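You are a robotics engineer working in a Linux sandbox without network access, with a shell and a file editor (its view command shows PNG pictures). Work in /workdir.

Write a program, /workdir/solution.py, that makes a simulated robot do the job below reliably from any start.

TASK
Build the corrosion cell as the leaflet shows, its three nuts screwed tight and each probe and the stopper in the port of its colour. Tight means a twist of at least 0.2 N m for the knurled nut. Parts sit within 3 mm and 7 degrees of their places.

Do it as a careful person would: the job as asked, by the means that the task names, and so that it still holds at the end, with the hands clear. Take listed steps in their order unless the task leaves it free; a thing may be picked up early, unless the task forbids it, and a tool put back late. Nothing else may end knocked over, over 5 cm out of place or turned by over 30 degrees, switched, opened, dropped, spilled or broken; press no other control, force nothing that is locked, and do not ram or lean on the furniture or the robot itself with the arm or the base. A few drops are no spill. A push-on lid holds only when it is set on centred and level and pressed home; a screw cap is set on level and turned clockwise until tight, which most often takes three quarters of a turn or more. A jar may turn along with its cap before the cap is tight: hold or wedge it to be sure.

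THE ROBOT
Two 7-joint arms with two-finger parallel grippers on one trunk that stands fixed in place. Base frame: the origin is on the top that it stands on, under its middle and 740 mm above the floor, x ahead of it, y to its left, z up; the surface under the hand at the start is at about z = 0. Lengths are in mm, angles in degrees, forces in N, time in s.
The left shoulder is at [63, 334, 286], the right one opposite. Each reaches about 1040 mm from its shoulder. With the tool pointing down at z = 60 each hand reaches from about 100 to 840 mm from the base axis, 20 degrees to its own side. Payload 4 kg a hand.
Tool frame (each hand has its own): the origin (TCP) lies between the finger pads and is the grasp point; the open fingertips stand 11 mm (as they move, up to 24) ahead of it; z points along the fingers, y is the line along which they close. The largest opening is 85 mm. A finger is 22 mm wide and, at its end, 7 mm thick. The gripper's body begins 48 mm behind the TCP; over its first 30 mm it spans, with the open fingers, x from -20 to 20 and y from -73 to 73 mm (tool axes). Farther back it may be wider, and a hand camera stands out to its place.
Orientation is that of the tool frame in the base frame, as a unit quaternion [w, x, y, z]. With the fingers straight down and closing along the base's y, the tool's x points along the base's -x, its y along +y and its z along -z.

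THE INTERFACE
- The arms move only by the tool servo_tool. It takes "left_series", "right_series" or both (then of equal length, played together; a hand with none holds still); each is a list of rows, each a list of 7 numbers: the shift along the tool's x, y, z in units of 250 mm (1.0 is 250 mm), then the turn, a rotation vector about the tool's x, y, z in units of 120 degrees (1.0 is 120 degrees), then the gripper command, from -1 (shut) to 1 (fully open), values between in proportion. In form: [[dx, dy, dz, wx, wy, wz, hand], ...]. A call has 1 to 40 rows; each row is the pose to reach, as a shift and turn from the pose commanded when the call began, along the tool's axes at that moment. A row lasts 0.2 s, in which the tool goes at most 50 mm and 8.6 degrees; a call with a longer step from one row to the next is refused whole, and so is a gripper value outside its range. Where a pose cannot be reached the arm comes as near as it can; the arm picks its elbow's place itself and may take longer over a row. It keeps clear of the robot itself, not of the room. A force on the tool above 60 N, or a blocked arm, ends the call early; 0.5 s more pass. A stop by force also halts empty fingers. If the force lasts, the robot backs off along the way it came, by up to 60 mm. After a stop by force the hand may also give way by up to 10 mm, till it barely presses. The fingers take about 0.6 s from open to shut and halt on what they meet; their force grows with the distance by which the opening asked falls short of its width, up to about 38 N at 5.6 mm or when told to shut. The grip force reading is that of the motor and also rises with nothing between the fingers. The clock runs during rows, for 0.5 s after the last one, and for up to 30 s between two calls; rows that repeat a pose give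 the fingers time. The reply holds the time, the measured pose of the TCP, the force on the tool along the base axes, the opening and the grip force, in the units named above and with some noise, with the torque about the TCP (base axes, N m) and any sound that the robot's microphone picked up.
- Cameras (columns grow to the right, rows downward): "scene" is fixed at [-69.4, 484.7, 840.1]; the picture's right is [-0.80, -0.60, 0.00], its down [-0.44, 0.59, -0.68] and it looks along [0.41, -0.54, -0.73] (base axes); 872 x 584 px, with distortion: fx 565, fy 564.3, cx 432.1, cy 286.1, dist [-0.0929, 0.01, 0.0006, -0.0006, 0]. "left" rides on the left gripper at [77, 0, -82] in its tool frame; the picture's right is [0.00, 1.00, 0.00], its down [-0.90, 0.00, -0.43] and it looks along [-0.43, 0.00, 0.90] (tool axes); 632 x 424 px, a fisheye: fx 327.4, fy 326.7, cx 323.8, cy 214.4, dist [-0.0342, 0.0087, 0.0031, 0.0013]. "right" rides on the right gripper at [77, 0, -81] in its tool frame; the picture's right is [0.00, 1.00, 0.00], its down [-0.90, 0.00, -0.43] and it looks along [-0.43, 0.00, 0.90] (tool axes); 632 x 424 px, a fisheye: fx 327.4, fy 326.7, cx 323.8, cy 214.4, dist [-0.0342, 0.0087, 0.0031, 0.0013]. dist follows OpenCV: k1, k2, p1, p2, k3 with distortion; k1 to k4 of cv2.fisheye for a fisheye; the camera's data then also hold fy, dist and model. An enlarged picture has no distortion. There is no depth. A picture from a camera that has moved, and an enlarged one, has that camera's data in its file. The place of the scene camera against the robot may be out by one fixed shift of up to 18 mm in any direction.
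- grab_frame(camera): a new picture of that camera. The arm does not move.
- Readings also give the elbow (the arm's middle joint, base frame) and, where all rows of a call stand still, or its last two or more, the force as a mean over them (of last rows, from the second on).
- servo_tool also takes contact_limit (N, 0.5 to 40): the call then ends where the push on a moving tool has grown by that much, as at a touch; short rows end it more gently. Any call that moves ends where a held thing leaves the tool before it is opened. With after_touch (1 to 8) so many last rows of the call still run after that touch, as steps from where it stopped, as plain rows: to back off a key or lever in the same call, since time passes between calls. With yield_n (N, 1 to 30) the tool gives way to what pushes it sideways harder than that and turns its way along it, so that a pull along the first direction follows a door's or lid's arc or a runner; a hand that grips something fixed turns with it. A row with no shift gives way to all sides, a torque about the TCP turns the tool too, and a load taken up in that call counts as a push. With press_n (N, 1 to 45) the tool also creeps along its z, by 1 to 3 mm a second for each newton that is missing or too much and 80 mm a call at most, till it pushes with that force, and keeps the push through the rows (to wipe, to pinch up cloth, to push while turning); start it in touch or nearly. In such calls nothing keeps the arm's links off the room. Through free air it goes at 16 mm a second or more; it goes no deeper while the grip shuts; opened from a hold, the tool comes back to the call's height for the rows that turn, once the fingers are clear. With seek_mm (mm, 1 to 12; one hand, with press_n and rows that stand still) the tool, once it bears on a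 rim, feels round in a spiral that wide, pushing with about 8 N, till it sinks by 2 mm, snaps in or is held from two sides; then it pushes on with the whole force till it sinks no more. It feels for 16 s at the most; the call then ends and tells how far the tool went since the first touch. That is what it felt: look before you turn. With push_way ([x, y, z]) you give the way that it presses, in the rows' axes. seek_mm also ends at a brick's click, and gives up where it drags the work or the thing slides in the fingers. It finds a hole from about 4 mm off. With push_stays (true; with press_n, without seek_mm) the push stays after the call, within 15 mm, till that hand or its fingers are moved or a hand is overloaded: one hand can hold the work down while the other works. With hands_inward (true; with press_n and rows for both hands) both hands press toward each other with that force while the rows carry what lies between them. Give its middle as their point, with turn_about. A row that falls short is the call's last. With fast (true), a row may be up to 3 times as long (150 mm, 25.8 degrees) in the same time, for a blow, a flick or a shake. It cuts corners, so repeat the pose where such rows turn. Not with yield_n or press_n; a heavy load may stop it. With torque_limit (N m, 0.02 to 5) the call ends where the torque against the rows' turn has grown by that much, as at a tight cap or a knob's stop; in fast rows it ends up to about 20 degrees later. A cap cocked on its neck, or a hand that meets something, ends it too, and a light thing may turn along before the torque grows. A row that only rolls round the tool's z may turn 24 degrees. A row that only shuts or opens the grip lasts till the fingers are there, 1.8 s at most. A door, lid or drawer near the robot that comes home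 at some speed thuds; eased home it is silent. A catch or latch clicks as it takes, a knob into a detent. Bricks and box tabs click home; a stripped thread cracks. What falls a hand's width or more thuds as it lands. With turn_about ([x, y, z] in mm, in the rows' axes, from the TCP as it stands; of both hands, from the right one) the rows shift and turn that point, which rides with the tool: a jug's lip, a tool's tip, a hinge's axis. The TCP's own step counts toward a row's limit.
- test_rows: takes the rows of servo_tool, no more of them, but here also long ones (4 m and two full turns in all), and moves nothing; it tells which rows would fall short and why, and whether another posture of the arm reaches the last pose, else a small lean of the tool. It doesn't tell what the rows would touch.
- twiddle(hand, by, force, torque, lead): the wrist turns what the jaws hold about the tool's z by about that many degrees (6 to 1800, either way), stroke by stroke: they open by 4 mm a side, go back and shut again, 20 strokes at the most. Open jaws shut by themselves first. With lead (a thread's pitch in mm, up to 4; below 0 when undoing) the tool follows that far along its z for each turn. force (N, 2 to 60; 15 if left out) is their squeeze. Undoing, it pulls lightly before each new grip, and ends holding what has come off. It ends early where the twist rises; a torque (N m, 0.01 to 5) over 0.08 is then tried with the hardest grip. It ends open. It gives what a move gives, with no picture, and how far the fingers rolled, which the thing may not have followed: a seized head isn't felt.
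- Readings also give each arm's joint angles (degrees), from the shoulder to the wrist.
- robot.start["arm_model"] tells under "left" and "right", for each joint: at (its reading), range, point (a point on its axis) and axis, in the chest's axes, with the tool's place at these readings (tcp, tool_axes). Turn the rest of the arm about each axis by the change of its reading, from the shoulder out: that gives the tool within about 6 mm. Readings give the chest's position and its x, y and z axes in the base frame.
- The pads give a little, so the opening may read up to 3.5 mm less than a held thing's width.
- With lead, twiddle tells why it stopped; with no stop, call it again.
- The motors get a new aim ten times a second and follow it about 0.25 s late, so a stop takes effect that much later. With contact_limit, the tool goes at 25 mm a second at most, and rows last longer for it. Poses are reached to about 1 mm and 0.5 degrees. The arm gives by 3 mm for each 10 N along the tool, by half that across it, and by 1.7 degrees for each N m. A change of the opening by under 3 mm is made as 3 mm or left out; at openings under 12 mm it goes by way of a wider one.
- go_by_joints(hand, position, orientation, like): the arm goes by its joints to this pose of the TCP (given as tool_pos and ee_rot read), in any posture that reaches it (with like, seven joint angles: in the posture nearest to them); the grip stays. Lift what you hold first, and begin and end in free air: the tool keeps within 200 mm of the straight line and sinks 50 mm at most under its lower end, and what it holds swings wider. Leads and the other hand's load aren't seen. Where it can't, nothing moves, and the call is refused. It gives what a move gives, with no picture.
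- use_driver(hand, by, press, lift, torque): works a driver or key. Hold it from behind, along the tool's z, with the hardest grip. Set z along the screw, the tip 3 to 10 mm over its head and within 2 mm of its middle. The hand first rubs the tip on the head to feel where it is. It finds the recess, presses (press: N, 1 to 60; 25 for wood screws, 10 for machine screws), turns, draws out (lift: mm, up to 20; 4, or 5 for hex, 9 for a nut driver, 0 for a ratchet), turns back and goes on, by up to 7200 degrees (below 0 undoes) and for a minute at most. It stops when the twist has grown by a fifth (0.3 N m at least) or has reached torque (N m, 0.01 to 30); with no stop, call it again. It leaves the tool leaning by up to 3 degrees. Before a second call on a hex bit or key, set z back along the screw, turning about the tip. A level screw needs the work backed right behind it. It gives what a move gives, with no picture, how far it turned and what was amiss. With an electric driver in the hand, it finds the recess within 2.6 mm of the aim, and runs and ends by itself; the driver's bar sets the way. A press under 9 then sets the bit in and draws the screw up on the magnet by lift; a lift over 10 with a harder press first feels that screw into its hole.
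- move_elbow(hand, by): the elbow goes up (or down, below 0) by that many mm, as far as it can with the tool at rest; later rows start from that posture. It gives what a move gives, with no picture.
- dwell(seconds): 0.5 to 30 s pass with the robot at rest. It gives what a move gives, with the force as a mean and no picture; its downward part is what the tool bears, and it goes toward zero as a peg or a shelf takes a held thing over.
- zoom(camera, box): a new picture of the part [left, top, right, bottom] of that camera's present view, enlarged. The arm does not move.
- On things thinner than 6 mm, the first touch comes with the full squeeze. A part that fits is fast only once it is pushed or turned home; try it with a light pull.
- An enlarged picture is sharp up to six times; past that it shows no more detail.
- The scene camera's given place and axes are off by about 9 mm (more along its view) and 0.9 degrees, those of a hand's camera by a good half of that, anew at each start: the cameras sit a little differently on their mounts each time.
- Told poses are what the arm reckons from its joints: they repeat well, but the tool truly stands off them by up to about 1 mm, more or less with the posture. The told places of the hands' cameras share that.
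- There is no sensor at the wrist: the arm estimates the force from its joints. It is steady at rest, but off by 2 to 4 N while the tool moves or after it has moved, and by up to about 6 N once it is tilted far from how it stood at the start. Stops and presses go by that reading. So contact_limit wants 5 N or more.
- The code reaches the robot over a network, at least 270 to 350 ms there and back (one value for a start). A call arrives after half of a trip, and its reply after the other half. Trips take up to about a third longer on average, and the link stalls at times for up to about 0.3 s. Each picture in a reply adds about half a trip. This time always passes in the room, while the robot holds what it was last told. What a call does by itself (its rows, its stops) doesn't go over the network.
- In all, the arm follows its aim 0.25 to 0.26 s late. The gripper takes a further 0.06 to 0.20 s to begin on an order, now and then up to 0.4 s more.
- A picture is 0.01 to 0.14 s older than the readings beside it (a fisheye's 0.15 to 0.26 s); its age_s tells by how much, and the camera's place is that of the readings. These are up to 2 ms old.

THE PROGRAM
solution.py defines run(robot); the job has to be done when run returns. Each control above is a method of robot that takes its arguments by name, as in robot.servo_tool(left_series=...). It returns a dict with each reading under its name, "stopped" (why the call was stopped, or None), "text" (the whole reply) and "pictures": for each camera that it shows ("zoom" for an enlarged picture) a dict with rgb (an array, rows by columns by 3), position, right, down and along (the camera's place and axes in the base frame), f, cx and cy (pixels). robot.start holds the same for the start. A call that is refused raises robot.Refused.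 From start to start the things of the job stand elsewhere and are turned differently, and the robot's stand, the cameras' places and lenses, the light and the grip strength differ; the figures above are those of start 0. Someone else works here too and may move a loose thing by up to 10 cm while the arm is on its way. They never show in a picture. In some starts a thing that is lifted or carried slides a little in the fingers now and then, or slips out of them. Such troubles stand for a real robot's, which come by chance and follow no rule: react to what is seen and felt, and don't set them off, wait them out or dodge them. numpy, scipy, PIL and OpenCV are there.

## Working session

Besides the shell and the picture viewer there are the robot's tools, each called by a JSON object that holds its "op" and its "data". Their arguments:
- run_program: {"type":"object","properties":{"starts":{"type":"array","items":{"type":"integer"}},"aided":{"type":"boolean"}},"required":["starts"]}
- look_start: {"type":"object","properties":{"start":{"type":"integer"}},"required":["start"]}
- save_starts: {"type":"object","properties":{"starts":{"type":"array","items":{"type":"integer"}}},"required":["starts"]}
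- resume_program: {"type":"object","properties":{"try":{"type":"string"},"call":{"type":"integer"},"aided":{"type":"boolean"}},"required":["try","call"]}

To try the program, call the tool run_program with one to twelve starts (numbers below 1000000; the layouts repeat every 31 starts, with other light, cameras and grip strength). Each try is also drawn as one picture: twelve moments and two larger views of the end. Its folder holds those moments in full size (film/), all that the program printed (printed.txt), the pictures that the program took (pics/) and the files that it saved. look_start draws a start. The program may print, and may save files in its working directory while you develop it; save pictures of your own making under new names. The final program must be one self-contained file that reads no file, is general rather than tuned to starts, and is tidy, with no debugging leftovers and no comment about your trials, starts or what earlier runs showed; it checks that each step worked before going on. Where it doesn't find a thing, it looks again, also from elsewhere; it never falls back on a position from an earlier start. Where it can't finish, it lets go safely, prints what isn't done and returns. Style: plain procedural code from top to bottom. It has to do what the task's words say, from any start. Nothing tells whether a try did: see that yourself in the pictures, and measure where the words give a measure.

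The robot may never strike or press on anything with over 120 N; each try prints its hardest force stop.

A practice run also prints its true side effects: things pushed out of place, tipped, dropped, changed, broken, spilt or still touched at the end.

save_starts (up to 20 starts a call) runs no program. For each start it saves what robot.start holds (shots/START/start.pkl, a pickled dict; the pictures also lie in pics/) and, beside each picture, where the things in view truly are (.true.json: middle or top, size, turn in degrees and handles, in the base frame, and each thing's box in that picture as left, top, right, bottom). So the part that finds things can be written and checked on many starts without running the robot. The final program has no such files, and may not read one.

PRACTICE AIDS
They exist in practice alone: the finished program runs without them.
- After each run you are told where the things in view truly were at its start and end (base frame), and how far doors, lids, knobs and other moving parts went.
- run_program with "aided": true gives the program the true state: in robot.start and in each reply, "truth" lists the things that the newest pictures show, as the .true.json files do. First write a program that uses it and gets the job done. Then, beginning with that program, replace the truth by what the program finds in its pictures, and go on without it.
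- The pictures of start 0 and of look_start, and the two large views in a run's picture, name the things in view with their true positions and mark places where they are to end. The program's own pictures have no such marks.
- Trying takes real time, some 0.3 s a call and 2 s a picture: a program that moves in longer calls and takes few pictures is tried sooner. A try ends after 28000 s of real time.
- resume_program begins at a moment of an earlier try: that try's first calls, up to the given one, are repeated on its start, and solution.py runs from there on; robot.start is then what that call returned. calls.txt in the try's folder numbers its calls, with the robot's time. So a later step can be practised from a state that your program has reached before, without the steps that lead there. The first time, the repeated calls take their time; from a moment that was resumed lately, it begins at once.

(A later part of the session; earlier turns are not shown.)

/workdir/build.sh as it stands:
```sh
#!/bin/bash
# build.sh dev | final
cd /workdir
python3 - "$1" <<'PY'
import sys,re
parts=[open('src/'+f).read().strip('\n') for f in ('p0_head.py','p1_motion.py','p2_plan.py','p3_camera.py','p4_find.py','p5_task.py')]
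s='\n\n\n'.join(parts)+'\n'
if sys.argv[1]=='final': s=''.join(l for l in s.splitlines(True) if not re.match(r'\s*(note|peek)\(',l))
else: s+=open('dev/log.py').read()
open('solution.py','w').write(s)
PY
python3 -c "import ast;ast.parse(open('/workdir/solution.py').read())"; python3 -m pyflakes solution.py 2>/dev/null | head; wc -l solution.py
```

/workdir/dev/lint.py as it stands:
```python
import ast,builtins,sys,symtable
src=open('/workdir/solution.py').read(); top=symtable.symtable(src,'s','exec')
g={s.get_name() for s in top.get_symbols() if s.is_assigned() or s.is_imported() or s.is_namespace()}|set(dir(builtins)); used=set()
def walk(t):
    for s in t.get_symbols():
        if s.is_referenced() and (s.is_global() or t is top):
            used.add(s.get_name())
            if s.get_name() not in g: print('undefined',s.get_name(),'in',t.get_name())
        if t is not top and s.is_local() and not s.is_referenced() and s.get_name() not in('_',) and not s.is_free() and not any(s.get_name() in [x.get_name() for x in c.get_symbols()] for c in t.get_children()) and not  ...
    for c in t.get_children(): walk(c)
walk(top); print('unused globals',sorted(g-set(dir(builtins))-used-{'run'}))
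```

{"op": "run_program", "data": {"starts": [218,221,224,227], "aided": true}}

```text
start 218: the program ran to its end; ended at 622 s after 245 calls; force stops 0; side effects: none; picture: runs/045_start218/film.png
truly, at the start (base frame, mm): cell base middle [324.0, 163.0, 61.0], turned -23.0 degrees; polished sample disc middle [254.0, 546.0, 7.0], turned -86.0 degrees; masking cap middle [108.0, 520.0, 6.0], turned 48.0 degrees; cell tube middle [224.0, 366.0, 40.0], turned -55.0 degrees; cell lid middle [454.0, 487.0, 15.0], turned -54.0 degrees; graphite electrode middle [311.0, -36.0, 84.0], turned -149.0 degrees; graphite electrode middle [318.0, -148.0, 84.0], turned -149.0 degrees; gas tube middle [293.0, -105.0, 82.0], turned -149.0 degrees; temperature probe middle [363.0, -121.0, 88.0], turned -149.0 degrees; port stopper middle [267.0, -63.0, 105.0], turned -149.0 degrees; reference electrode middle [337.0, -78.0, 72.0], turned -149.0 degrees; knurled nut middle [168.0, 222.0, 8.0], turned 26.0 degrees; knurled nut middle [466.0, 66.0, 8.0], turned -97.0 degrees; knurled nut middle [115.0, 2.0, 8.0], turned 29.0 degrees; electrode holder middle [315.0, -92.0, 50.0], turned -59.0 degrees; leaflet middle [604.0, 85.0, 133.0], turned -90.0 degrees
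truly, at the end (base frame, mm): cell base middle [324.0, 163.0, 61.0], turned -23.0 degrees; polished sample disc middle [324.0, 162.0, 21.0], turned -10.0 degrees; masking cap middle [108.0, 520.0, 6.0], turned 48.0 degrees; cell tube middle [224.0, 366.0, 40.0], turned -55.0 degrees; cell lid middle [454.0, 487.0, 15.0], turned -54.0 degrees; graphite electrode middle [311.0, -36.0, 84.0], turned -149.0 degrees; graphite electrode middle [318.0, -148.0, 84.0], turned -149.0 degrees; gas tube middle [293.0, -105.0, 82.0], turned -149.0 degrees; temperature probe middle [363.0, -121.0, 88.0], turned -149.0 degrees; port stopper middle [267.0, -63.0, 105.0], turned -149.0 degrees; reference electrode middle [337.0, -78.0, 72.0], turned -149.0 degrees; knurled nut middle [168.0, 222.0, 8.0], turned 26.0 degrees; knurled nut middle [466.0, 66.0, 8.0], turned -97.0 degrees; knurled nut middle [115.0, 2.0, 8.0], turned 29.0 degrees; steel coupon middle [309.0, -565.0, 116.0], turned -89.0 degrees; steel coupon middle [370.0, -564.0, 116.0], turned -91.0 degrees
found [131.0, 107.0, 20.0] 90 0.78 true [([131.0, 107.0, 19.0], 90)]
ok [1] 614.2

start 221: the program ran to its end; ended at 492 s after 190 calls; force stops 0; side effects: none; picture: runs/045_start221/film.png
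truly, at the start (base frame, mm): cell base middle [310.0, -98.0, 61.0], turned 94.0 degrees; polished sample disc middle [139.0, -64.0, 7.0], turned -139.0 degrees; masking cap middle [292.0, 317.0, 6.0], turned 82.0 degrees; cell tube middle [154.0, 168.0, 40.0], turned 79.0 degrees; cell lid middle [437.0, 105.0, 15.0], turned -4.0 degrees; graphite electrode middle [274.0, -287.0, 84.0], turned -165.0 degrees; graphite electrode middle [250.0, -397.0, 84.0], turned -165.0 degrees; gas tube middle [237.0, -348.0, 82.0], turned -165.0 degrees; temperature probe middle [300.0, -383.0, 88.0], turned -165.0 degrees; port stopper middle [224.0, -300.0, 105.0], turned -165.0 degrees; reference electrode middle [287.0, -335.0, 72.0], turned -165.0 degrees; knurled nut middle [414.0, -345.0, 8.0], turned -17.0 degrees; knurled nut middle [98.0, -197.0, 8.0], turned -44.0 degrees; knurled nut middle [154.0, -356.0, 8.0], turned -30.0 degrees; electrode holder middle [262.0, -342.0, 50.0], turned -75.0 degrees; leaflet middle [583.0, -253.0, 133.0], turned -92.0 degrees
truly, at the end (base frame, mm): cell base middle [310.0, -98.0, 61.0], turned 94.0 degrees; polished sample disc middle [311.0, -98.0, 21.0], turned -104.0 degrees; masking cap middle [292.0, 317.0, 6.0], turned 82.0 degrees; cell tube middle [154.0, 168.0, 40.0], turned 79.0 degrees; cell lid middle [437.0, 105.0, 15.0], turned -4.0 degrees; graphite electrode middle [274.0, -287.0, 84.0], turned -165.0 degrees; graphite electrode middle [250.0, -397.0, 84.0], turned -165.0 degrees; gas tube middle [237.0, -348.0, 82.0], turned -165.0 degrees; temperature probe middle [300.0, -383.0, 88.0], turned -165.0 degrees; port stopper middle [224.0, -300.0, 105.0], turned -165.0 degrees; reference electrode middle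 [287.0, -335.0, 72.0], turned -165.0 degrees; knurled nut middle [414.0, -345.0, 8.0], turned -17.0 degrees; knurled nut middle [98.0, -197.0, 8.0], turned -44.0 degrees; knurled nut middle [154.0, -356.0, 8.0], turned -30.0 degrees; electrode holder middle [262.0, -342.0, 50.0], turned -75.0 degrees; steel coupon middle [308.0, -865.0, 116.0], turned -89.0 degrees
found [363.0, 234.0, 20.0] 90 0.77 true [([364.0, 234.0, 19.0], 90)]
ok [1] 483.3

start 224: the program ran to its end; ended at 467 s after 189 calls; force stops 0; side effects: none; picture: runs/045_start224/film.png
truly, at the start (base frame, mm): cell base middle [341.0, 172.0, 61.0], turned 155.0 degrees; polished sample disc middle [126.0, 410.0, 7.0], turned -115.0 degrees; masking cap middle [291.0, 446.0, 6.0], turned 26.0 degrees; cell tube middle [59.0, 137.0, 40.0], turned 75.0 degrees; cell lid middle [522.0, 450.0, 15.0], turned 53.0 degrees; graphite electrode middle [316.0, -64.0, 84.0], turned -166.0 degrees; graphite electrode middle [289.0, -174.0, 84.0], turned -166.0 degrees; gas tube middle [277.0, -125.0, 82.0], turned -166.0 degrees; temperature probe middle [340.0, -162.0, 88.0], turned -166.0 degrees; port stopper middle [266.0, -77.0, 105.0], turned -166.0 degrees; reference electrode middle [328.0, -113.0, 72.0], turned -166.0 degrees; knurled nut middle [438.0, -37.0, 8.0], turned 63.0 degrees; knurled nut middle [174.0, -9.0, 8.0], turned -77.0 degrees; knurled nut middle [129.0, -129.0, 8.0], turned -100.0 degrees; leaflet middle [588.0, -28.0, 133.0], turned -84.0 degrees; electrode holder middle [303.0, -119.0, 50.0], turned -76.0 degrees
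truly, at the end (base frame, mm): cell base middle [341.0, 172.0, 61.0], turned 155.0 degrees; polished sample disc middle [341.0, 172.0, 21.0], turned -75.0 degrees; masking cap middle [291.0, 446.0, 6.0], turned 26.0 degrees; cell tube middle [59.0, 137.0, 40.0], turned 75.0 degrees; cell lid middle [522.0, 450.0, 15.0], turned 53.0 degrees; graphite electrode middle [316.0, -64.0, 84.0], turned -166.0 degrees; graphite electrode middle [289.0, -174.0, 84.0], turned -166.0 degrees; gas tube middle [277.0, -125.0, 82.0], turned -166.0 degrees; temperature probe middle [340.0, -162.0, 88.0], turned -166.0 degrees; port stopper middle [266.0, -77.0, 105.0], turned -166.0 degrees; reference electrode middle [328.0, -113.0, 72.0], turned -166.0 degrees; knurled nut middle [438.0, -37.0, 8.0], turned 63.0 degrees; knurled nut middle [174.0, -9.0, 8.0], turned -77.0 degrees; steel coupon middle [309.0, -665.0, 116.0], turned -89.0 degrees; steel coupon middle [370.0, -664.0, 116.0], turned -91.0 degrees; steel coupon middle [249.0, -664.0, 116.0], turned -89.0 degrees
found [450.0, -201.0, 20.0] 90 0.71 true [([449.0, -201.0, 19.0], 90)]
ok [1] 457.1

start 227: the program ran to its end; ended at 460 s after 187 calls; force stops 0; side effects: none; picture: runs/045_start227/film.png
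truly, at the start (base frame, mm): cell base middle [279.0, -41.0, 61.0], turned 176.0 degrees; polished sample disc middle [42.0, 202.0, 7.0], turned -112.0 degrees; masking cap middle [282.0, 282.0, 6.0], turned -135.0 degrees; cell tube middle [228.0, 165.0, 40.0], turned 12.0 degrees; cell lid middle [429.0, 209.0, 15.0], turned -90.0 degrees; graphite electrode middle [250.0, -224.0, 84.0], turned -161.0 degrees; graphite electrode middle [233.0, -336.0, 84.0], turned -161.0 degrees; gas tube middle [217.0, -288.0, 82.0], turned -161.0 degrees; temperature probe middle [283.0, -319.0, 88.0], turned -161.0 degrees; port stopper middle [201.0, -241.0, 105.0], turned -161.0 degrees; reference electrode middle [266.0, -272.0, 72.0], turned -161.0 degrees; knurled nut middle [126.0, -87.0, 8.0], turned -40.0 degrees; knurled nut middle [442.0, -72.0, 8.0], turned -98.0 degrees; knurled nut middle [453.0, -212.0, 8.0], turned -118.0 degrees; leaflet middle [604.0, -115.0, 133.0], turned -90.0 degrees; electrode holder middle [242.0, -280.0, 50.0], turned -71.0 degrees
truly, at the end (base frame, mm): cell base middle [279.0, -41.0, 61.0], turned 176.0 degrees; polished sample disc middle [279.0, -41.0, 21.0], turned 77.0 degrees; masking cap middle [282.0, 282.0, 6.0], turned -135.0 degrees; cell tube middle [228.0, 165.0, 40.0], turned 12.0 degrees; cell lid middle [429.0, 209.0, 15.0], turned -90.0 degrees; graphite electrode middle [250.0, -224.0, 84.0], turned -161.0 degrees; graphite electrode middle [233.0, -336.0, 84.0], turned -161.0 degrees; gas tube middle [217.0, -288.0, 82.0], turned -161.0 degrees; temperature probe middle [283.0, -319.0, 88.0], turned -161.0 degrees; port stopper middle [201.0, -241.0, 105.0], turned -161.0 degrees; reference electrode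 middle [266.0, -272.0, 72.0], turned -161.0 degrees; knurled nut middle [126.0, -87.0, 8.0], turned -40.0 degrees; knurled nut middle [442.0, -72.0, 8.0], turned -98.0 degrees; knurled nut middle [453.0, -212.0, 8.0], turned -118.0 degrees; steel coupon middle [308.0, -765.0, 116.0], turned -89.0 degrees; steel coupon middle [370.0, -764.0, 116.0], turned -91.0 degrees
found [401.0, -158.0, 21.0] 90 0.75 true [([401.0, -158.0, 20.0], 90)]
ok [1] 452.4
```

```bash
cd /workdir && ./build.sh dev && python3 dev/lint.py | grep -v "unused local"; cp -r src dev/src_046
```

```text
1970 solution.py
unused globals []
```

{"op": "run_program", "data": {"starts": [217,219,220,222,223,225,226,228,229,230,232,233], "aided": true}}

```text
start 217: the program ran to its end; ended at 1654 s after 722 calls; force stops 0; side effects: none; picture: runs/046_start217/film.png
truly, at the start (base frame, mm): cell base middle [326.0, -121.0, 61.0], turned 25.0 degrees; polished sample disc middle [212.0, 123.0, 7.0], turned 100.0 degrees; masking cap middle [154.0, -48.0, 6.0], turned -12.0 degrees; cell tube middle [312.0, 328.0, 40.0], turned 136.0 degrees; cell lid middle [358.0, 111.0, 15.0], turned -6.0 degrees; graphite electrode middle [408.0, -304.0, 84.0], turned -168.0 degrees; graphite electrode middle [378.0, -413.0, 84.0], turned -168.0 degrees; gas tube middle [368.0, -364.0, 82.0], turned -168.0 degrees; temperature probe middle [429.0, -402.0, 88.0], turned -168.0 degrees; port stopper middle [357.0, -315.0, 105.0], turned -168.0 degrees; reference electrode middle [419.0, -353.0, 72.0], turned -168.0 degrees; knurled nut middle [115.0, -154.0, 8.0], turned -13.0 degrees; knurled nut middle [254.0, -298.0, 8.0], turned 35.0 degrees; knurled nut middle [145.0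, -401.0, 8.0], turned 45.0 degrees; electrode holder middle [393.0, -359.0, 50.0], turned -78.0 degrees; leaflet middle [609.0, -209.0, 133.0], turned -89.0 degrees
truly, at the end (base frame, mm): cell base middle [326.0, -121.0, 61.0], turned 25.0 degrees; masking cap middle [326.0, -122.0, 25.0], turned 18.0 degrees; cell tube middle [326.0, -122.0, 54.0], turned -15.0 degrees; cell lid middle [322.0, -114.0, 109.0], turned 25.0 degrees; graphite electrode middle [352.0, -97.0, 87.0], turned -158.0 degrees; graphite electrode middle [290.0, -126.0, 87.0], turned -117.0 degrees; gas tube middle [311.0, -89.0, 86.0], turned -68.0 degrees; temperature probe middle [319.0, -156.0, 91.0], turned -98.0 degrees; port stopper middle [357.0, -139.0, 109.0], turned -118.0 degrees; reference electrode middle [326.0, -121.0, 95.0], turned -88.0 degrees; knurled nut middle [297.0, -58.0, 112.0], turned -79.0 degrees; knurled nut middle [277.0, -170.0, 112.0], turned 66.0 degrees; knurled nut middle [394.0, -115.0, 112.0], turned 158.0 degrees; electrode holder middle [393.0, -359.0, 50.0], turned -78.0 degrees; steel coupon middle [308.0, -865.0, 116.0], turned -89.0 degrees; steel coupon middle [370.0, -864.0, 116.0], turned -91.0 degrees

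start 219: the program ran to its end; ended at 1877 s after 826 calls; force stops 0; side effects: none; picture: runs/046_start219/film.png
truly, at the start (base frame, mm): cell base middle [203.0, 45.0, 61.0], turned -90.0 degrees; polished sample disc middle [202.0, 376.0, 7.0], turned 137.0 degrees; masking cap middle [291.0, 333.0, 6.0], turned -64.0 degrees; cell tube middle [171.0, 219.0, 40.0], turned -18.0 degrees; cell lid middle [487.0, 277.0, 15.0], turned 114.0 degrees; graphite electrode middle [340.0, -142.0, 84.0], turned 152.0 degrees; graphite electrode middle [247.0, -206.0, 84.0], turned 152.0 degrees; gas tube middle [271.0, -162.0, 82.0], turned 152.0 degrees; temperature probe middle [294.0, -230.0, 88.0], turned 152.0 degrees; port stopper middle [294.0, -118.0, 105.0], turned 152.0 degrees; reference electrode middle [317.0, -186.0, 72.0], turned 152.0 degrees; knurled nut middle [367.0, 14.0, 8.0], turned 41.0 degrees; knurled nut middle [453.0, -151.0, 8.0], turned 129.0 degrees; knurled nut middle [166.0, -73.0, 8.0], turned -97.0 degrees; leaflet middle [604.0, -65.0, 133.0], turned -90.0 degrees; electrode holder middle [294.0, -174.0, 50.0], turned -118.0 degrees
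truly, at the end (base frame, mm): cell base middle [203.0, 45.0, 61.0], turned -90.0 degrees; cell tube middle [203.0, 45.0, 54.0], turned -47.0 degrees; cell lid middle [212.0, 45.0, 109.0], turned -90.0 degrees; graphite electrode middle [215.0, 79.0, 87.0], turned 93.0 degrees; graphite electrode middle [214.0, 10.0, 87.0], turned 133.0 degrees; gas tube middle [240.0, 45.0, 86.0], turned -137.0 degrees; temperature probe middle [174.0, 66.0, 91.0], turned 163.0 degrees; port stopper middle [174.0, 24.0, 109.0], turned 152.0 degrees; reference electrode middle [203.0, 45.0, 95.0], turned -157.0 degrees; knurled nut middle [272.0, 45.0, 112.0], turned -5.0 degrees; knurled nut middle [179.0, 110.0, 112.0], turned 128.0 degrees; knurled nut middle [179.0, -20.0, 112.0], turned -103.0 degrees; steel coupon middle [309.0, -715.0, 116.0], turned -89.0 degrees; steel coupon middle [370.0, -714.0, 116.0], turned -91.0 degrees; steel coupon middle [249.0, -714.0, 116.0], turned -89.0 degrees; steel coupon middle [309.0, -799.0, 116.0], turned -90.0 degrees

start 220: the program ran to its end; ended at 1805 s after 783 calls; force stops 0; side effects: none; picture: runs/046_start220/film.png
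truly, at the start (base frame, mm): cell base middle [295.0, -236.0, 61.0], turned -72.0 degrees; polished sample disc middle [261.0, 158.0, 7.0], turned 77.0 degrees; masking cap middle [358.0, 117.0, 6.0], turned 12.0 degrees; cell tube middle [152.0, -1.0, 40.0], turned -7.0 degrees; cell lid middle [536.0, 61.0, 15.0], turned -54.0 degrees; graphite electrode middle [303.0, -404.0, 84.0], turned -170.0 degrees; graphite electrode middle [270.0, -512.0, 84.0], turned -170.0 degrees; gas tube middle [261.0, -463.0, 82.0], turned -170.0 degrees; temperature probe middle [321.0, -503.0, 88.0], turned -170.0 degrees; port stopper middle [252.0, -413.0, 105.0], turned -170.0 degrees; reference electrode middle [312.0, -453.0, 72.0], turned -170.0 degrees; knurled nut middle [98.0, -463.0, 8.0], turned 102.0 degrees; knurled nut middle [440.0, -338.0, 8.0], turned 79.0 degrees; knurled nut middle [93.0, -220.0, 8.0], turned -69.0 degrees; electrode holder middle [286.0, -458.0, 50.0], turned -80.0 degrees; leaflet middle [601.0, -324.0, 133.0], turned -90.0 degrees
truly, at the end (base frame, mm): cell base middle [295.0, -236.0, 61.0], turned -72.0 degrees; masking cap middle [294.0, -236.0, 25.0], turned 12.0 degrees; cell tube middle [295.0, -237.0, 54.0], turned -57.0 degrees; cell lid middle [303.0, -233.0, 109.0], turned -72.0 degrees; graphite electrode middle [317.0, -264.0, 87.0], turned 111.0 degrees; graphite electrode middle [295.0, -199.0, 87.0], turned -64.0 degrees; gas tube middle [330.0, -224.0, 86.0], turned -117.0 degrees; temperature probe middle [261.0, -224.0, 91.0], turned -178.0 degrees; port stopper middle [274.0, -264.0, 109.0], turned -69.0 degrees; reference electrode middle [295.0, -235.0, 95.0], turned -111.0 degrees; knurled nut middle [293.0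, -305.0, 112.0], turned 147.0 degrees; knurled nut middle [361.0, -214.0, 112.0], turned 97.0 degrees; knurled nut middle [252.0, -182.0, 112.0], turned 115.0 degrees; electrode holder middle [286.0, -458.0, 50.0], turned -80.0 degrees

start 222: the program ran to its end; ended at 1794 s after 759 calls; force stops 0; side effects: none; picture: runs/046_start222/film.png
truly, at the start (base frame, mm): cell base middle [296.0, 93.0, 61.0], turned -89.0 degrees; polished sample disc middle [362.0, 513.0, 7.0], turned 15.0 degrees; masking cap middle [241.0, 496.0, 6.0], turned 146.0 degrees; cell tube middle [43.0, 150.0, 40.0], turned 179.0 degrees; cell lid middle [504.0, 347.0, 15.0], turned 108.0 degrees; graphite electrode middle [344.0, -56.0, 84.0], turned -177.0 degrees; graphite electrode middle [297.0, -158.0, 84.0], turned -177.0 degrees; gas tube middle [295.0, -108.0, 82.0], turned -177.0 degrees; temperature probe middle [349.0, -156.0, 88.0], turned -177.0 degrees; port stopper middle [293.0, -58.0, 105.0], turned -177.0 degrees; reference electrode middle [347.0, -106.0, 72.0], turned -177.0 degrees; knurled nut middle [219.0, -221.0, 8.0], turned 27.0 degrees; knurled nut middle [442.0, 38.0, 8.0], turned 91.0 degrees; knurled nut middle [194.0, -58.0, 8.0], turned -141.0 degrees; leaflet middle [595.0, -74.0, 133.0], turned -87.0 degrees; electrode holder middle [321.0, -107.0, 50.0], turned -87.0 degrees
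truly, at the end (base frame, mm): cell base middle [296.0, 93.0, 61.0], turned -90.0 degrees; masking cap middle [297.0, 92.0, 25.0], turned 86.0 degrees; cell tube middle [296.0, 93.0, 54.0], turned 159.0 degrees; cell lid middle [305.0, 93.0, 109.0], turned -90.0 degrees; graphite electrode middle [308.0, 59.0, 87.0], turned -97.0 degrees; graphite electrode middle [307.0, 127.0, 87.0], turned -138.0 degrees; gas tube middle [332.0, 93.0, 86.0], turned -117.0 degrees; temperature probe middle [267.0, 113.0, 91.0], turned -177.0 degrees; port stopper middle [268.0, 71.0, 109.0], turned 163.0 degrees; reference electrode middle [297.0, 93.0, 95.0], turned -167.0 degrees; knurled nut middle [273.0, 28.0, 112.0], turned 39.0 degrees; knurled nut middle [365.0, 93.0, 112.0], turned 39.0 degrees; knurled nut middle [272.0, 158.0, 112.0], turned -76.0 degrees; steel coupon middle [309.0, -665.0, 116.0], turned -89.0 degrees; steel coupon middle [370.0, -664.0, 116.0], turned -91.0 degrees; steel coupon middle [249.0, -664.0, 116.0], turned -89.0 degrees

start 223: the program ran to its end; ended at 1747 s after 746 calls; force stops 0; side effects: none; picture: runs/046_start223/film.png
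truly, at the start (base frame, mm): cell base middle [249.0, 68.0, 61.0], turned 154.0 degrees; polished sample disc middle [451.0, 182.0, 7.0], turned 43.0 degrees; masking cap middle [56.0, 430.0, 6.0], turned 38.0 degrees; cell tube middle [291.0, 423.0, 40.0], turned -87.0 degrees; cell lid middle [490.0, 373.0, 15.0], turned 108.0 degrees; graphite electrode middle [348.0, -130.0, 84.0], turned 161.0 degrees; graphite electrode middle [266.0, -208.0, 84.0], turned 161.0 degrees; gas tube middle [283.0, -161.0, 82.0], turned 161.0 degrees; temperature probe middle [315.0, -225.0, 88.0], turned 161.0 degrees; port stopper middle [299.0, -113.0, 105.0], turned 161.0 degrees; reference electrode middle [332.0, -178.0, 72.0], turned 161.0 degrees; knurled nut middle [467.0, -127.0, 8.0], turned -136.0 degrees; knurled nut middle [422.0, 64.0, 8.0], turned -132.0 degrees; knurled nut middle [181.0, -164.0, 8.0], turned 111.0 degrees; electrode holder middle [307.0, -169.0, 50.0], turned -109.0 degrees; leaflet middle [604.0, -15.0, 133.0], turned -90.0 degrees
truly, at the end (base frame, mm): cell base middle [249.0, 68.0, 61.0], turned 154.0 degrees; masking cap middle [249.0, 69.0, 25.0], turned -131.0 degrees; cell tube middle [249.0, 68.0, 54.0], turned 124.0 degrees; cell lid middle [246.0, 61.0, 109.0], turned 154.0 degrees; graphite electrode middle [276.0, 43.0, 87.0], turned 150.0 degrees; graphite electrode middle [214.0, 73.0, 87.0], turned -158.0 degrees; gas tube middle [234.0, 36.0, 86.0], turned -179.0 degrees; temperature probe middle [282.0, 85.0, 91.0], turned -120.0 degrees; port stopper middle [243.0, 103.0, 109.0], turned -170.0 degrees; reference electrode middle [249.0, 69.0, 95.0], turned -168.0 degrees; knurled nut middle [201.0, 118.0, 112.0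], turned -157.0 degrees; knurled nut middle [219.0, 6.0, 112.0], turned 165.0 degrees; knurled nut middle [318.0, 61.0, 112.0], turned -134.0 degrees; steel coupon middle [309.0, -665.0, 116.0], turned -89.0 degrees; steel coupon middle [370.0, -664.0, 116.0], turned -91.0 degrees; steel coupon middle [249.0, -664.0, 116.0], turned -89.0 degrees

start 225: the program ran to its end; ended at 1564 s after 681 calls; force stops 0; side effects: none; picture: runs/046_start225/film.png
truly, at the start (base frame, mm): cell base middle [298.0, -13.0, 61.0], turned -85.0 degrees; polished sample disc middle [199.0, 343.0, 7.0], turned -21.0 degrees; masking cap middle [366.0, 256.0, 6.0], turned 76.0 degrees; cell tube middle [209.0, 208.0, 40.0], turned -41.0 degrees; cell lid middle [499.0, 289.0, 15.0], turned 99.0 degrees; graphite electrode middle [392.0, -164.0, 84.0], turned 176.0 degrees; graphite electrode middle [334.0, -260.0, 84.0], turned 176.0 degrees; gas tube middle [337.0, -210.0, 82.0], turned 176.0 degrees; temperature probe middle [385.0, -263.0, 88.0], turned 176.0 degrees; port stopper middle [340.0, -160.0, 105.0], turned 176.0 degrees; reference electrode middle [389.0, -213.0, 72.0], turned 176.0 degrees; knurled nut middle [154.0, -18.0, 8.0], turned 23.0 degrees; knurled nut middle [426.0, -77.0, 8.0], turned 91.0 degrees; knurled nut middle [314.0, -373.0, 8.0], turned -13.0 degrees; electrode holder middle [363.0, -212.0, 50.0], turned -94.0 degrees; leaflet middle [567.0, -136.0, 133.0], turned -93.0 degrees
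truly, at the end (base frame, mm): cell base middle [298.0, -13.0, 61.0], turned -85.0 degrees; masking cap middle [299.0, -12.0, 25.0], turned 36.0 degrees; cell tube middle [298.0, -13.0, 54.0], turned -71.0 degrees; cell lid middle [307.0, -12.0, 109.0], turned -85.0 degrees; graphite electrode middle [307.0, 23.0, 87.0], turned -94.0 degrees; graphite electrode middle [313.0, -46.0, 87.0], turned -124.0 degrees; gas tube middle [335.0, -10.0, 86.0], turned -173.0 degrees; temperature probe middle [268.0, 6.0, 91.0], turned -34.0 degrees; port stopper middle [272.0, -36.0, 109.0], turned 166.0 degrees; reference electrode middle [299.0, -12.0, 95.0], turned -174.0 degrees; knurled nut middle [367.0, -7.0, 112.0], turned 62.0 degrees; knurled nut middle [280.0, -79.0, 112.0], turned 67.0 degrees; knurled nut middle [270.0, 50.0, 112.0], turned 73.0 degrees; steel coupon middle [308.0, -765.0, 116.0], turned -89.0 degrees; steel coupon middle [370.0, -764.0, 116.0], turned -91.0 degrees; steel coupon middle [249.0, -764.0, 116.0], turned -89.0 degrees

start 226: the program ran to its end; ended at 1673 s after 694 calls; force stops 0; side effects: none; picture: runs/046_start226/film.png
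truly, at the start (base frame, mm): cell base middle [283.0, -1.0, 61.0], turned 177.0 degrees; polished sample disc middle [233.0, 148.0, 7.0], turned -86.0 degrees; masking cap middle [131.0, 138.0, 6.0], turned -67.0 degrees; cell tube middle [331.0, 264.0, 40.0], turned -22.0 degrees; cell lid middle [524.0, 249.0, 15.0], turned 91.0 degrees; graphite electrode middle [387.0, -218.0, 84.0], turned 176.0 degrees; graphite electrode middle [329.0, -315.0, 84.0], turned 176.0 degrees; gas tube middle [332.0, -265.0, 82.0], turned 176.0 degrees; temperature probe middle [381.0, -318.0, 88.0], turned 176.0 degrees; port stopper middle [335.0, -215.0, 105.0], turned 176.0 degrees; reference electrode middle [384.0, -268.0, 72.0], turned 176.0 degrees; knurled nut middle [405.0, 146.0, 8.0], turned -27.0 degrees; knurled nut middle [426.0, -98.0, 8.0], turned 134.0 degrees; knurled nut middle [249.0, -317.0, 8.0], turned 72.0 degrees; electrode holder middle [358.0, -267.0, 50.0], turned -94.0 degrees; leaflet middle [564.0, -104.0, 133.0], turned -88.0 degrees
truly, at the end (base frame, mm): cell base middle [283.0, -1.0, 61.0], turned 177.0 degrees; masking cap middle [283.0, 0.0, 25.0], turned -87.0 degrees; cell tube middle [284.0, -1.0, 54.0], turned -80.0 degrees; cell lid middle [283.0, -9.0, 109.0], turned 177.0 degrees; graphite electrode middle [318.0, -13.0, 87.0], turned 176.0 degrees; graphite electrode middle [249.0, -10.0, 87.0], turned 136.0 degrees; gas tube middle [282.0, -36.0, 86.0], turned -104.0 degrees; temperature probe middle [306.0, 28.0, 91.0], turned -134.0 degrees; port stopper middle [264.0, 30.0, 109.0], turned -134.0 degrees; reference electrode middle [283.0, 0.0, 95.0], turned -164.0 degrees; knurled nut middle [280.0, -70.0, 112.0],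 turned -44.0 degrees; knurled nut middle [349.0, 19.0, 112.0], turned 95.0 degrees; knurled nut middle [220.0, 26.0, 112.0], turned 134.0 degrees; steel coupon middle [308.0, -765.0, 116.0], turned -89.0 degrees; steel coupon middle [370.0, -764.0, 116.0], turned -91.0 degrees; steel coupon middle [249.0, -764.0, 116.0], turned -89.0 degrees

start 228: the program ran to its end; ended at 1896 s after 796 calls; force stops 0; side effects: none; picture: runs/046_start228/film.png
truly, at the start (base frame, mm): cell base middle [235.0, 211.0, 61.0], turned -66.0 degrees; polished sample disc middle [276.0, 564.0, 7.0], turned -126.0 degrees; masking cap middle [320.0, 381.0, 6.0], turned -164.0 degrees; cell tube middle [136.0, 534.0, 40.0], turned -91.0 degrees; cell lid middle [487.0, 392.0, 15.0], turned -76.0 degrees; graphite electrode middle [318.0, 22.0, 84.0], turned 158.0 degrees; graphite electrode middle [232.0, -51.0, 84.0], turned 158.0 degrees; gas tube middle [251.0, -5.0, 82.0], turned 158.0 degrees; temperature probe middle [281.0, -70.0, 88.0], turned 158.0 degrees; port stopper middle [269.0, 42.0, 105.0], turned 158.0 degrees; reference electrode middle [299.0, -24.0, 72.0], turned 158.0 degrees; knurled nut middle [371.0, -158.0, 8.0], turned -123.0 degrees; knurled nut middle [206.0, -171.0, 8.0], turned -27.0 degrees; knurled nut middle [99.0, -127.0, 8.0], turned -120.0 degrees; electrode holder middle [275.0, -14.0, 50.0], turned -112.0 degrees; leaflet middle [596.0, -20.0, 133.0], turned -86.0 degrees
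truly, at the end (base frame, mm): cell base middle [235.0, 211.0, 61.0], turned -66.0 degrees; polished sample disc middle [235.0, 212.0, 21.0], turned -156.0 degrees; masking cap middle [234.0, 211.0, 25.0], turned -151.0 degrees; cell tube middle [236.0, 211.0, 54.0], turned 159.0 degrees; cell lid middle [243.0, 214.0, 109.0], turned -66.0 degrees; graphite electrode middle [231.0, 247.0, 87.0], turned -91.0 degrees; graphite electrode middle [259.0, 184.0, 87.0], turned -121.0 degrees; gas tube middle [268.0, 225.0, 86.0], turned 119.0 degrees; temperature probe middle [200.0, 218.0, 91.0], turned 39.0 degrees; port stopper middle [217.0, 180.0, 109.0], turned 168.0 degrees; reference electrode middle [235.0, 211.0, 95.0], turned -161.0 degrees; knurled nut middle [298.0, 239.0, 112.0], turned -111.0 degrees; knurled nut middle [187.0, 261.0, 112.0], turned -67.0 degrees; knurled nut middle [240.0, 143.0, 112.0], turned -152.0 degrees; steel coupon middle [309.0, -615.0, 116.0], turned -89.0 degrees; steel coupon middle [370.0, -614.0, 116.0], turned -91.0 degrees

start 229: the program ran to its end; ended at 2045 s after 848 calls; force stops 0; side effects: none; picture: runs/046_start229/film.png
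truly, at the start (base frame, mm): cell base middle [306.0, -40.0, 61.0], turned -88.0 degrees; polished sample disc middle [112.0, 190.0, 7.0], turned -14.0 degrees; masking cap middle [326.0, 364.0, 6.0], turned -119.0 degrees; cell tube middle [299.0, 150.0, 40.0], turned 99.0 degrees; cell lid middle [500.0, 252.0, 15.0], turned 3.0 degrees; graphite electrode middle [302.0, -225.0, 84.0], turned -176.0 degrees; graphite electrode middle [257.0, -328.0, 84.0], turned -176.0 degrees; gas tube middle [254.0, -279.0, 82.0], turned -176.0 degrees; temperature probe middle [309.0, -325.0, 88.0], turned -176.0 degrees; port stopper middle [250.0, -229.0, 105.0], turned -176.0 degrees; reference electrode middle [305.0, -275.0, 72.0], turned -176.0 degrees; knurled nut middle [80.0, -11.0, 8.0], turned 157.0 degrees; knurled nut middle [175.0, -49.0, 8.0], turned 15.0 degrees; knurled nut middle [386.0, -259.0, 8.0], turned -59.0 degrees; leaflet middle [594.0, -69.0, 133.0], turned -88.0 degrees; electrode holder middle [279.0, -277.0, 50.0], turned -86.0 degrees
truly, at the end (base frame, mm): cell base middle [306.0, -40.0, 61.0], turned -88.0 degrees; masking cap middle [306.0, -40.0, 25.0], turned -179.0 degrees; cell tube middle [306.0, -41.0, 54.0], turned 68.0 degrees; cell lid middle [315.0, -40.0, 109.0], turned -88.0 degrees; graphite electrode middle [319.0, -75.0, 87.0], turned -97.0 degrees; graphite electrode middle [316.0, -6.0, 87.0], turned -46.0 degrees; gas tube middle [342.0, -39.0, 86.0], turned -106.0 degrees; temperature probe middle [276.0, -20.0, 91.0], turned -36.0 degrees; port stopper middle [278.0, -63.0, 109.0], turned 143.0 degrees; reference electrode middle [306.0, -40.0, 95.0], turned -176.0 degrees; knurled nut middle [285.0, -106.0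, 112.0], turned 108.0 degrees; knurled nut middle [280.0, 24.0, 112.0], turned 70.0 degrees; knurled nut middle [375.0, -38.0, 112.0], turned -104.0 degrees; steel coupon middle [309.0, -765.0, 116.0], turned -89.0 degrees; steel coupon middle [370.0, -764.0, 116.0], turned -91.0 degrees; steel coupon middle [249.0, -764.0, 116.0], turned -89.0 degrees

start 230: the program ran to its end; ended at 1686 s after 709 calls; force stops 0; side effects: none; picture: runs/046_start230/film.png
truly, at the start (base frame, mm): cell base middle [376.0, 10.0, 61.0], turned 75.0 degrees; polished sample disc middle [264.0, 240.0, 7.0], turned 172.0 degrees; masking cap middle [200.0, 117.0, 6.0], turned 88.0 degrees; cell tube middle [248.0, 343.0, 40.0], turned -99.0 degrees; cell lid middle [466.0, 302.0, 15.0], turned 118.0 degrees; graphite electrode middle [421.0, -161.0, 84.0], turned 169.0 degrees; graphite electrode middle [351.0, -249.0, 84.0], turned 169.0 degrees; gas tube middle [361.0, -200.0, 82.0], turned 169.0 degrees; temperature probe middle [402.0, -259.0, 88.0], turned 169.0 degrees; port stopper middle [370.0, -151.0, 105.0], turned 169.0 degrees; reference electrode middle [412.0, -210.0, 72.0], turned 169.0 degrees; knurled nut middle [226.0, 27.0, 8.0], turned 10.0 degrees; knurled nut middle [89.0, -218.0, 8.0], turned -157.0 degrees; knurled nut middle [370.0, -380.0, 8.0], turned -13.0 degrees; electrode holder middle [386.0, -205.0, 50.0], turned -101.0 degrees; leaflet middle [602.0, -98.0, 133.0], turned -90.0 degrees
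truly, at the end (base frame, mm): cell base middle [376.0, 10.0, 61.0], turned 75.0 degrees; masking cap middle [376.0, 10.0, 25.0], turned 128.0 degrees; cell tube middle [376.0, 11.0, 54.0], turned -29.0 degrees; cell lid middle [368.0, 13.0, 109.0], turned 74.0 degrees; graphite electrode middle [374.0, 47.0, 87.0], turned -111.0 degrees; graphite electrode middle [356.0, -19.0, 87.0], turned -151.0 degrees; gas tube middle [341.0, 20.0, 86.0], turned -152.0 degrees; temperature probe middle [398.0, -17.0, 91.0], turned -62.0 degrees; port stopper middle [410.0, 23.0, 109.0], turned 140.0 degrees; reference electrode middle [376.0, 11.0, 95.0], turned -172.0 degrees; knurled nut middle [381.0, -58.0, 112.0], turned -137.0 degrees; knurled nut middle [416.0, 67.0, 112.0], turned 84.0 degrees; knurled nut middle [309.0, 29.0, 112.0], turned 46.0 degrees; steel coupon middle [309.0, -715.0, 116.0], turned -89.0 degrees; steel coupon middle [370.0, -714.0, 116.0], turned -91.0 degrees; steel coupon middle [249.0, -714.0, 116.0], turned -89.0 degrees

start 232: the program ran to its end; ended at 1933 s after 803 calls; force stops 0; side effects: none; picture: runs/046_start232/film.png
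truly, at the start (base frame, mm): cell base middle [212.0, 30.0, 61.0], turned 15.0 degrees; polished sample disc middle [328.0, 368.0, 7.0], turned -52.0 degrees; masking cap middle [130.0, 427.0, 6.0], turned 159.0 degrees; cell tube middle [202.0, 233.0, 40.0], turned 163.0 degrees; cell lid middle [505.0, 274.0, 15.0], turned 97.0 degrees; graphite electrode middle [224.0, -181.0, 84.0], turned -156.0 degrees; graphite electrode middle [217.0, -293.0, 84.0], turned -156.0 degrees; gas tube middle [196.0, -248.0, 82.0], turned -156.0 degrees; temperature probe middle [264.0, -272.0, 88.0], turned -156.0 degrees; port stopper middle [176.0, -202.0, 105.0], turned -156.0 degrees; reference electrode middle [244.0, -227.0, 72.0], turned -156.0 degrees; knurled nut middle [355.0, 15.0, 8.0], turned 91.0 degrees; knurled nut middle [433.0, -77.0, 8.0], turned 65.0 degrees; knurled nut middle [341.0, -271.0, 8.0], turned -62.0 degrees; electrode holder middle [220.0, -237.0, 50.0], turned -66.0 degrees; leaflet middle [581.0, -95.0, 133.0], turned -92.0 degrees
truly, at the end (base frame, mm): cell base middle [212.0, 30.0, 61.0], turned 15.0 degrees; masking cap middle [212.0, 29.0, 25.0], turned 63.0 degrees; cell tube middle [212.0, 30.0, 54.0], turned 111.0 degrees; cell lid middle [210.0, 38.0, 109.0], turned 15.0 degrees; graphite electrode middle [242.0, 49.0, 87.0], turned -13.0 degrees; graphite electrode middle [176.0, 32.0, 87.0], turned -76.0 degrees; gas tube middle [203.0, 65.0, 86.0], turned 144.0 degrees; temperature probe middle [198.0, -4.0, 91.0], turned 134.0 degrees; port stopper middle [240.0, 6.0, 109.0], turned -116.0 degrees; reference electrode middle [211.0, 29.0, 95.0], turned -106.0 degrees; knurled nut middle [155.0, -9.0, 112.0], turned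 92.0 degrees; knurled nut middle [195.0, 96.0, 112.0], turned 11.0 degrees; knurled nut middle [281.0, 23.0, 112.0], turned -48.0 degrees; steel coupon middle [309.0, -715.0, 116.0], turned -89.0 degrees; steel coupon middle [370.0, -714.0, 116.0], turned -91.0 degrees; steel coupon middle [249.0, -714.0, 116.0], turned -89.0 degrees

start 233: the program ran to its end; ended at 1687 s after 711 calls; force stops 0; side effects: none; picture: runs/046_start233/film.png
truly, at the start (base frame, mm): cell base middle [299.0, 10.0, 61.0], turned -88.0 degrees; polished sample disc middle [109.0, 104.0, 7.0], turned 85.0 degrees; masking cap middle [205.0, 435.0, 6.0], turned -82.0 degrees; cell tube middle [232.0, 262.0, 40.0], turned -166.0 degrees; cell lid middle [454.0, 276.0, 15.0], turned -126.0 degrees; graphite electrode middle [374.0, -140.0, 84.0], turned 177.0 degrees; graphite electrode middle [317.0, -237.0, 84.0], turned 177.0 degrees; gas tube middle [319.0, -187.0, 82.0], turned 177.0 degrees; temperature probe middle [369.0, -240.0, 88.0], turned 177.0 degrees; port stopper middle [322.0, -137.0, 105.0], turned 177.0 degrees; reference electrode middle [371.0, -190.0, 72.0], turned 177.0 degrees; knurled nut middle [387.0, -347.0, 8.0], turned 19.0 degrees; knurled nut middle [251.0, -328.0, 8.0], turned -80.0 degrees; knurled nut middle [459.0, -14.0, 8.0], turned -171.0 degrees; electrode holder middle [345.0, -189.0, 50.0], turned -93.0 degrees; leaflet middle [604.0, -74.0, 133.0], turned -88.0 degrees
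truly, at the end (base frame, mm): cell base middle [299.0, 10.0, 61.0], turned -88.0 degrees; masking cap middle [299.0, 10.0, 25.0], turned -152.0 degrees; cell tube middle [300.0, 10.0, 54.0], turned 163.0 degrees; cell lid middle [308.0, 10.0, 109.0], turned -88.0 degrees; graphite electrode middle [313.0, -24.0, 87.0], turned -93.0 degrees; graphite electrode middle [310.0, 45.0, 87.0], turned -133.0 degrees; gas tube middle [336.0, 12.0, 86.0], turned -123.0 degrees; temperature probe middle [270.0, 30.0, 91.0], turned -43.0 degrees; port stopper middle [272.0, -12.0, 109.0], turned 167.0 degrees; reference electrode middle [300.0, 10.0, 95.0], turned 177.0 degrees; knurled nut middle [368.0, 13.0, 112.0], turned 51.0 degrees; knurled nut middle [278.0, -56.0, 112.0], turned -81.0 degrees; knurled nut middle [273.0, 74.0, 112.0], turned 171.0 degrees; steel coupon middle [309.0, -715.0, 116.0], turned -89.0 degrees; steel coupon middle [370.0, -714.0, 116.0], turned -91.0 degrees; steel coupon middle [249.0, -714.0, 116.0], turned -89.0 degrees
```

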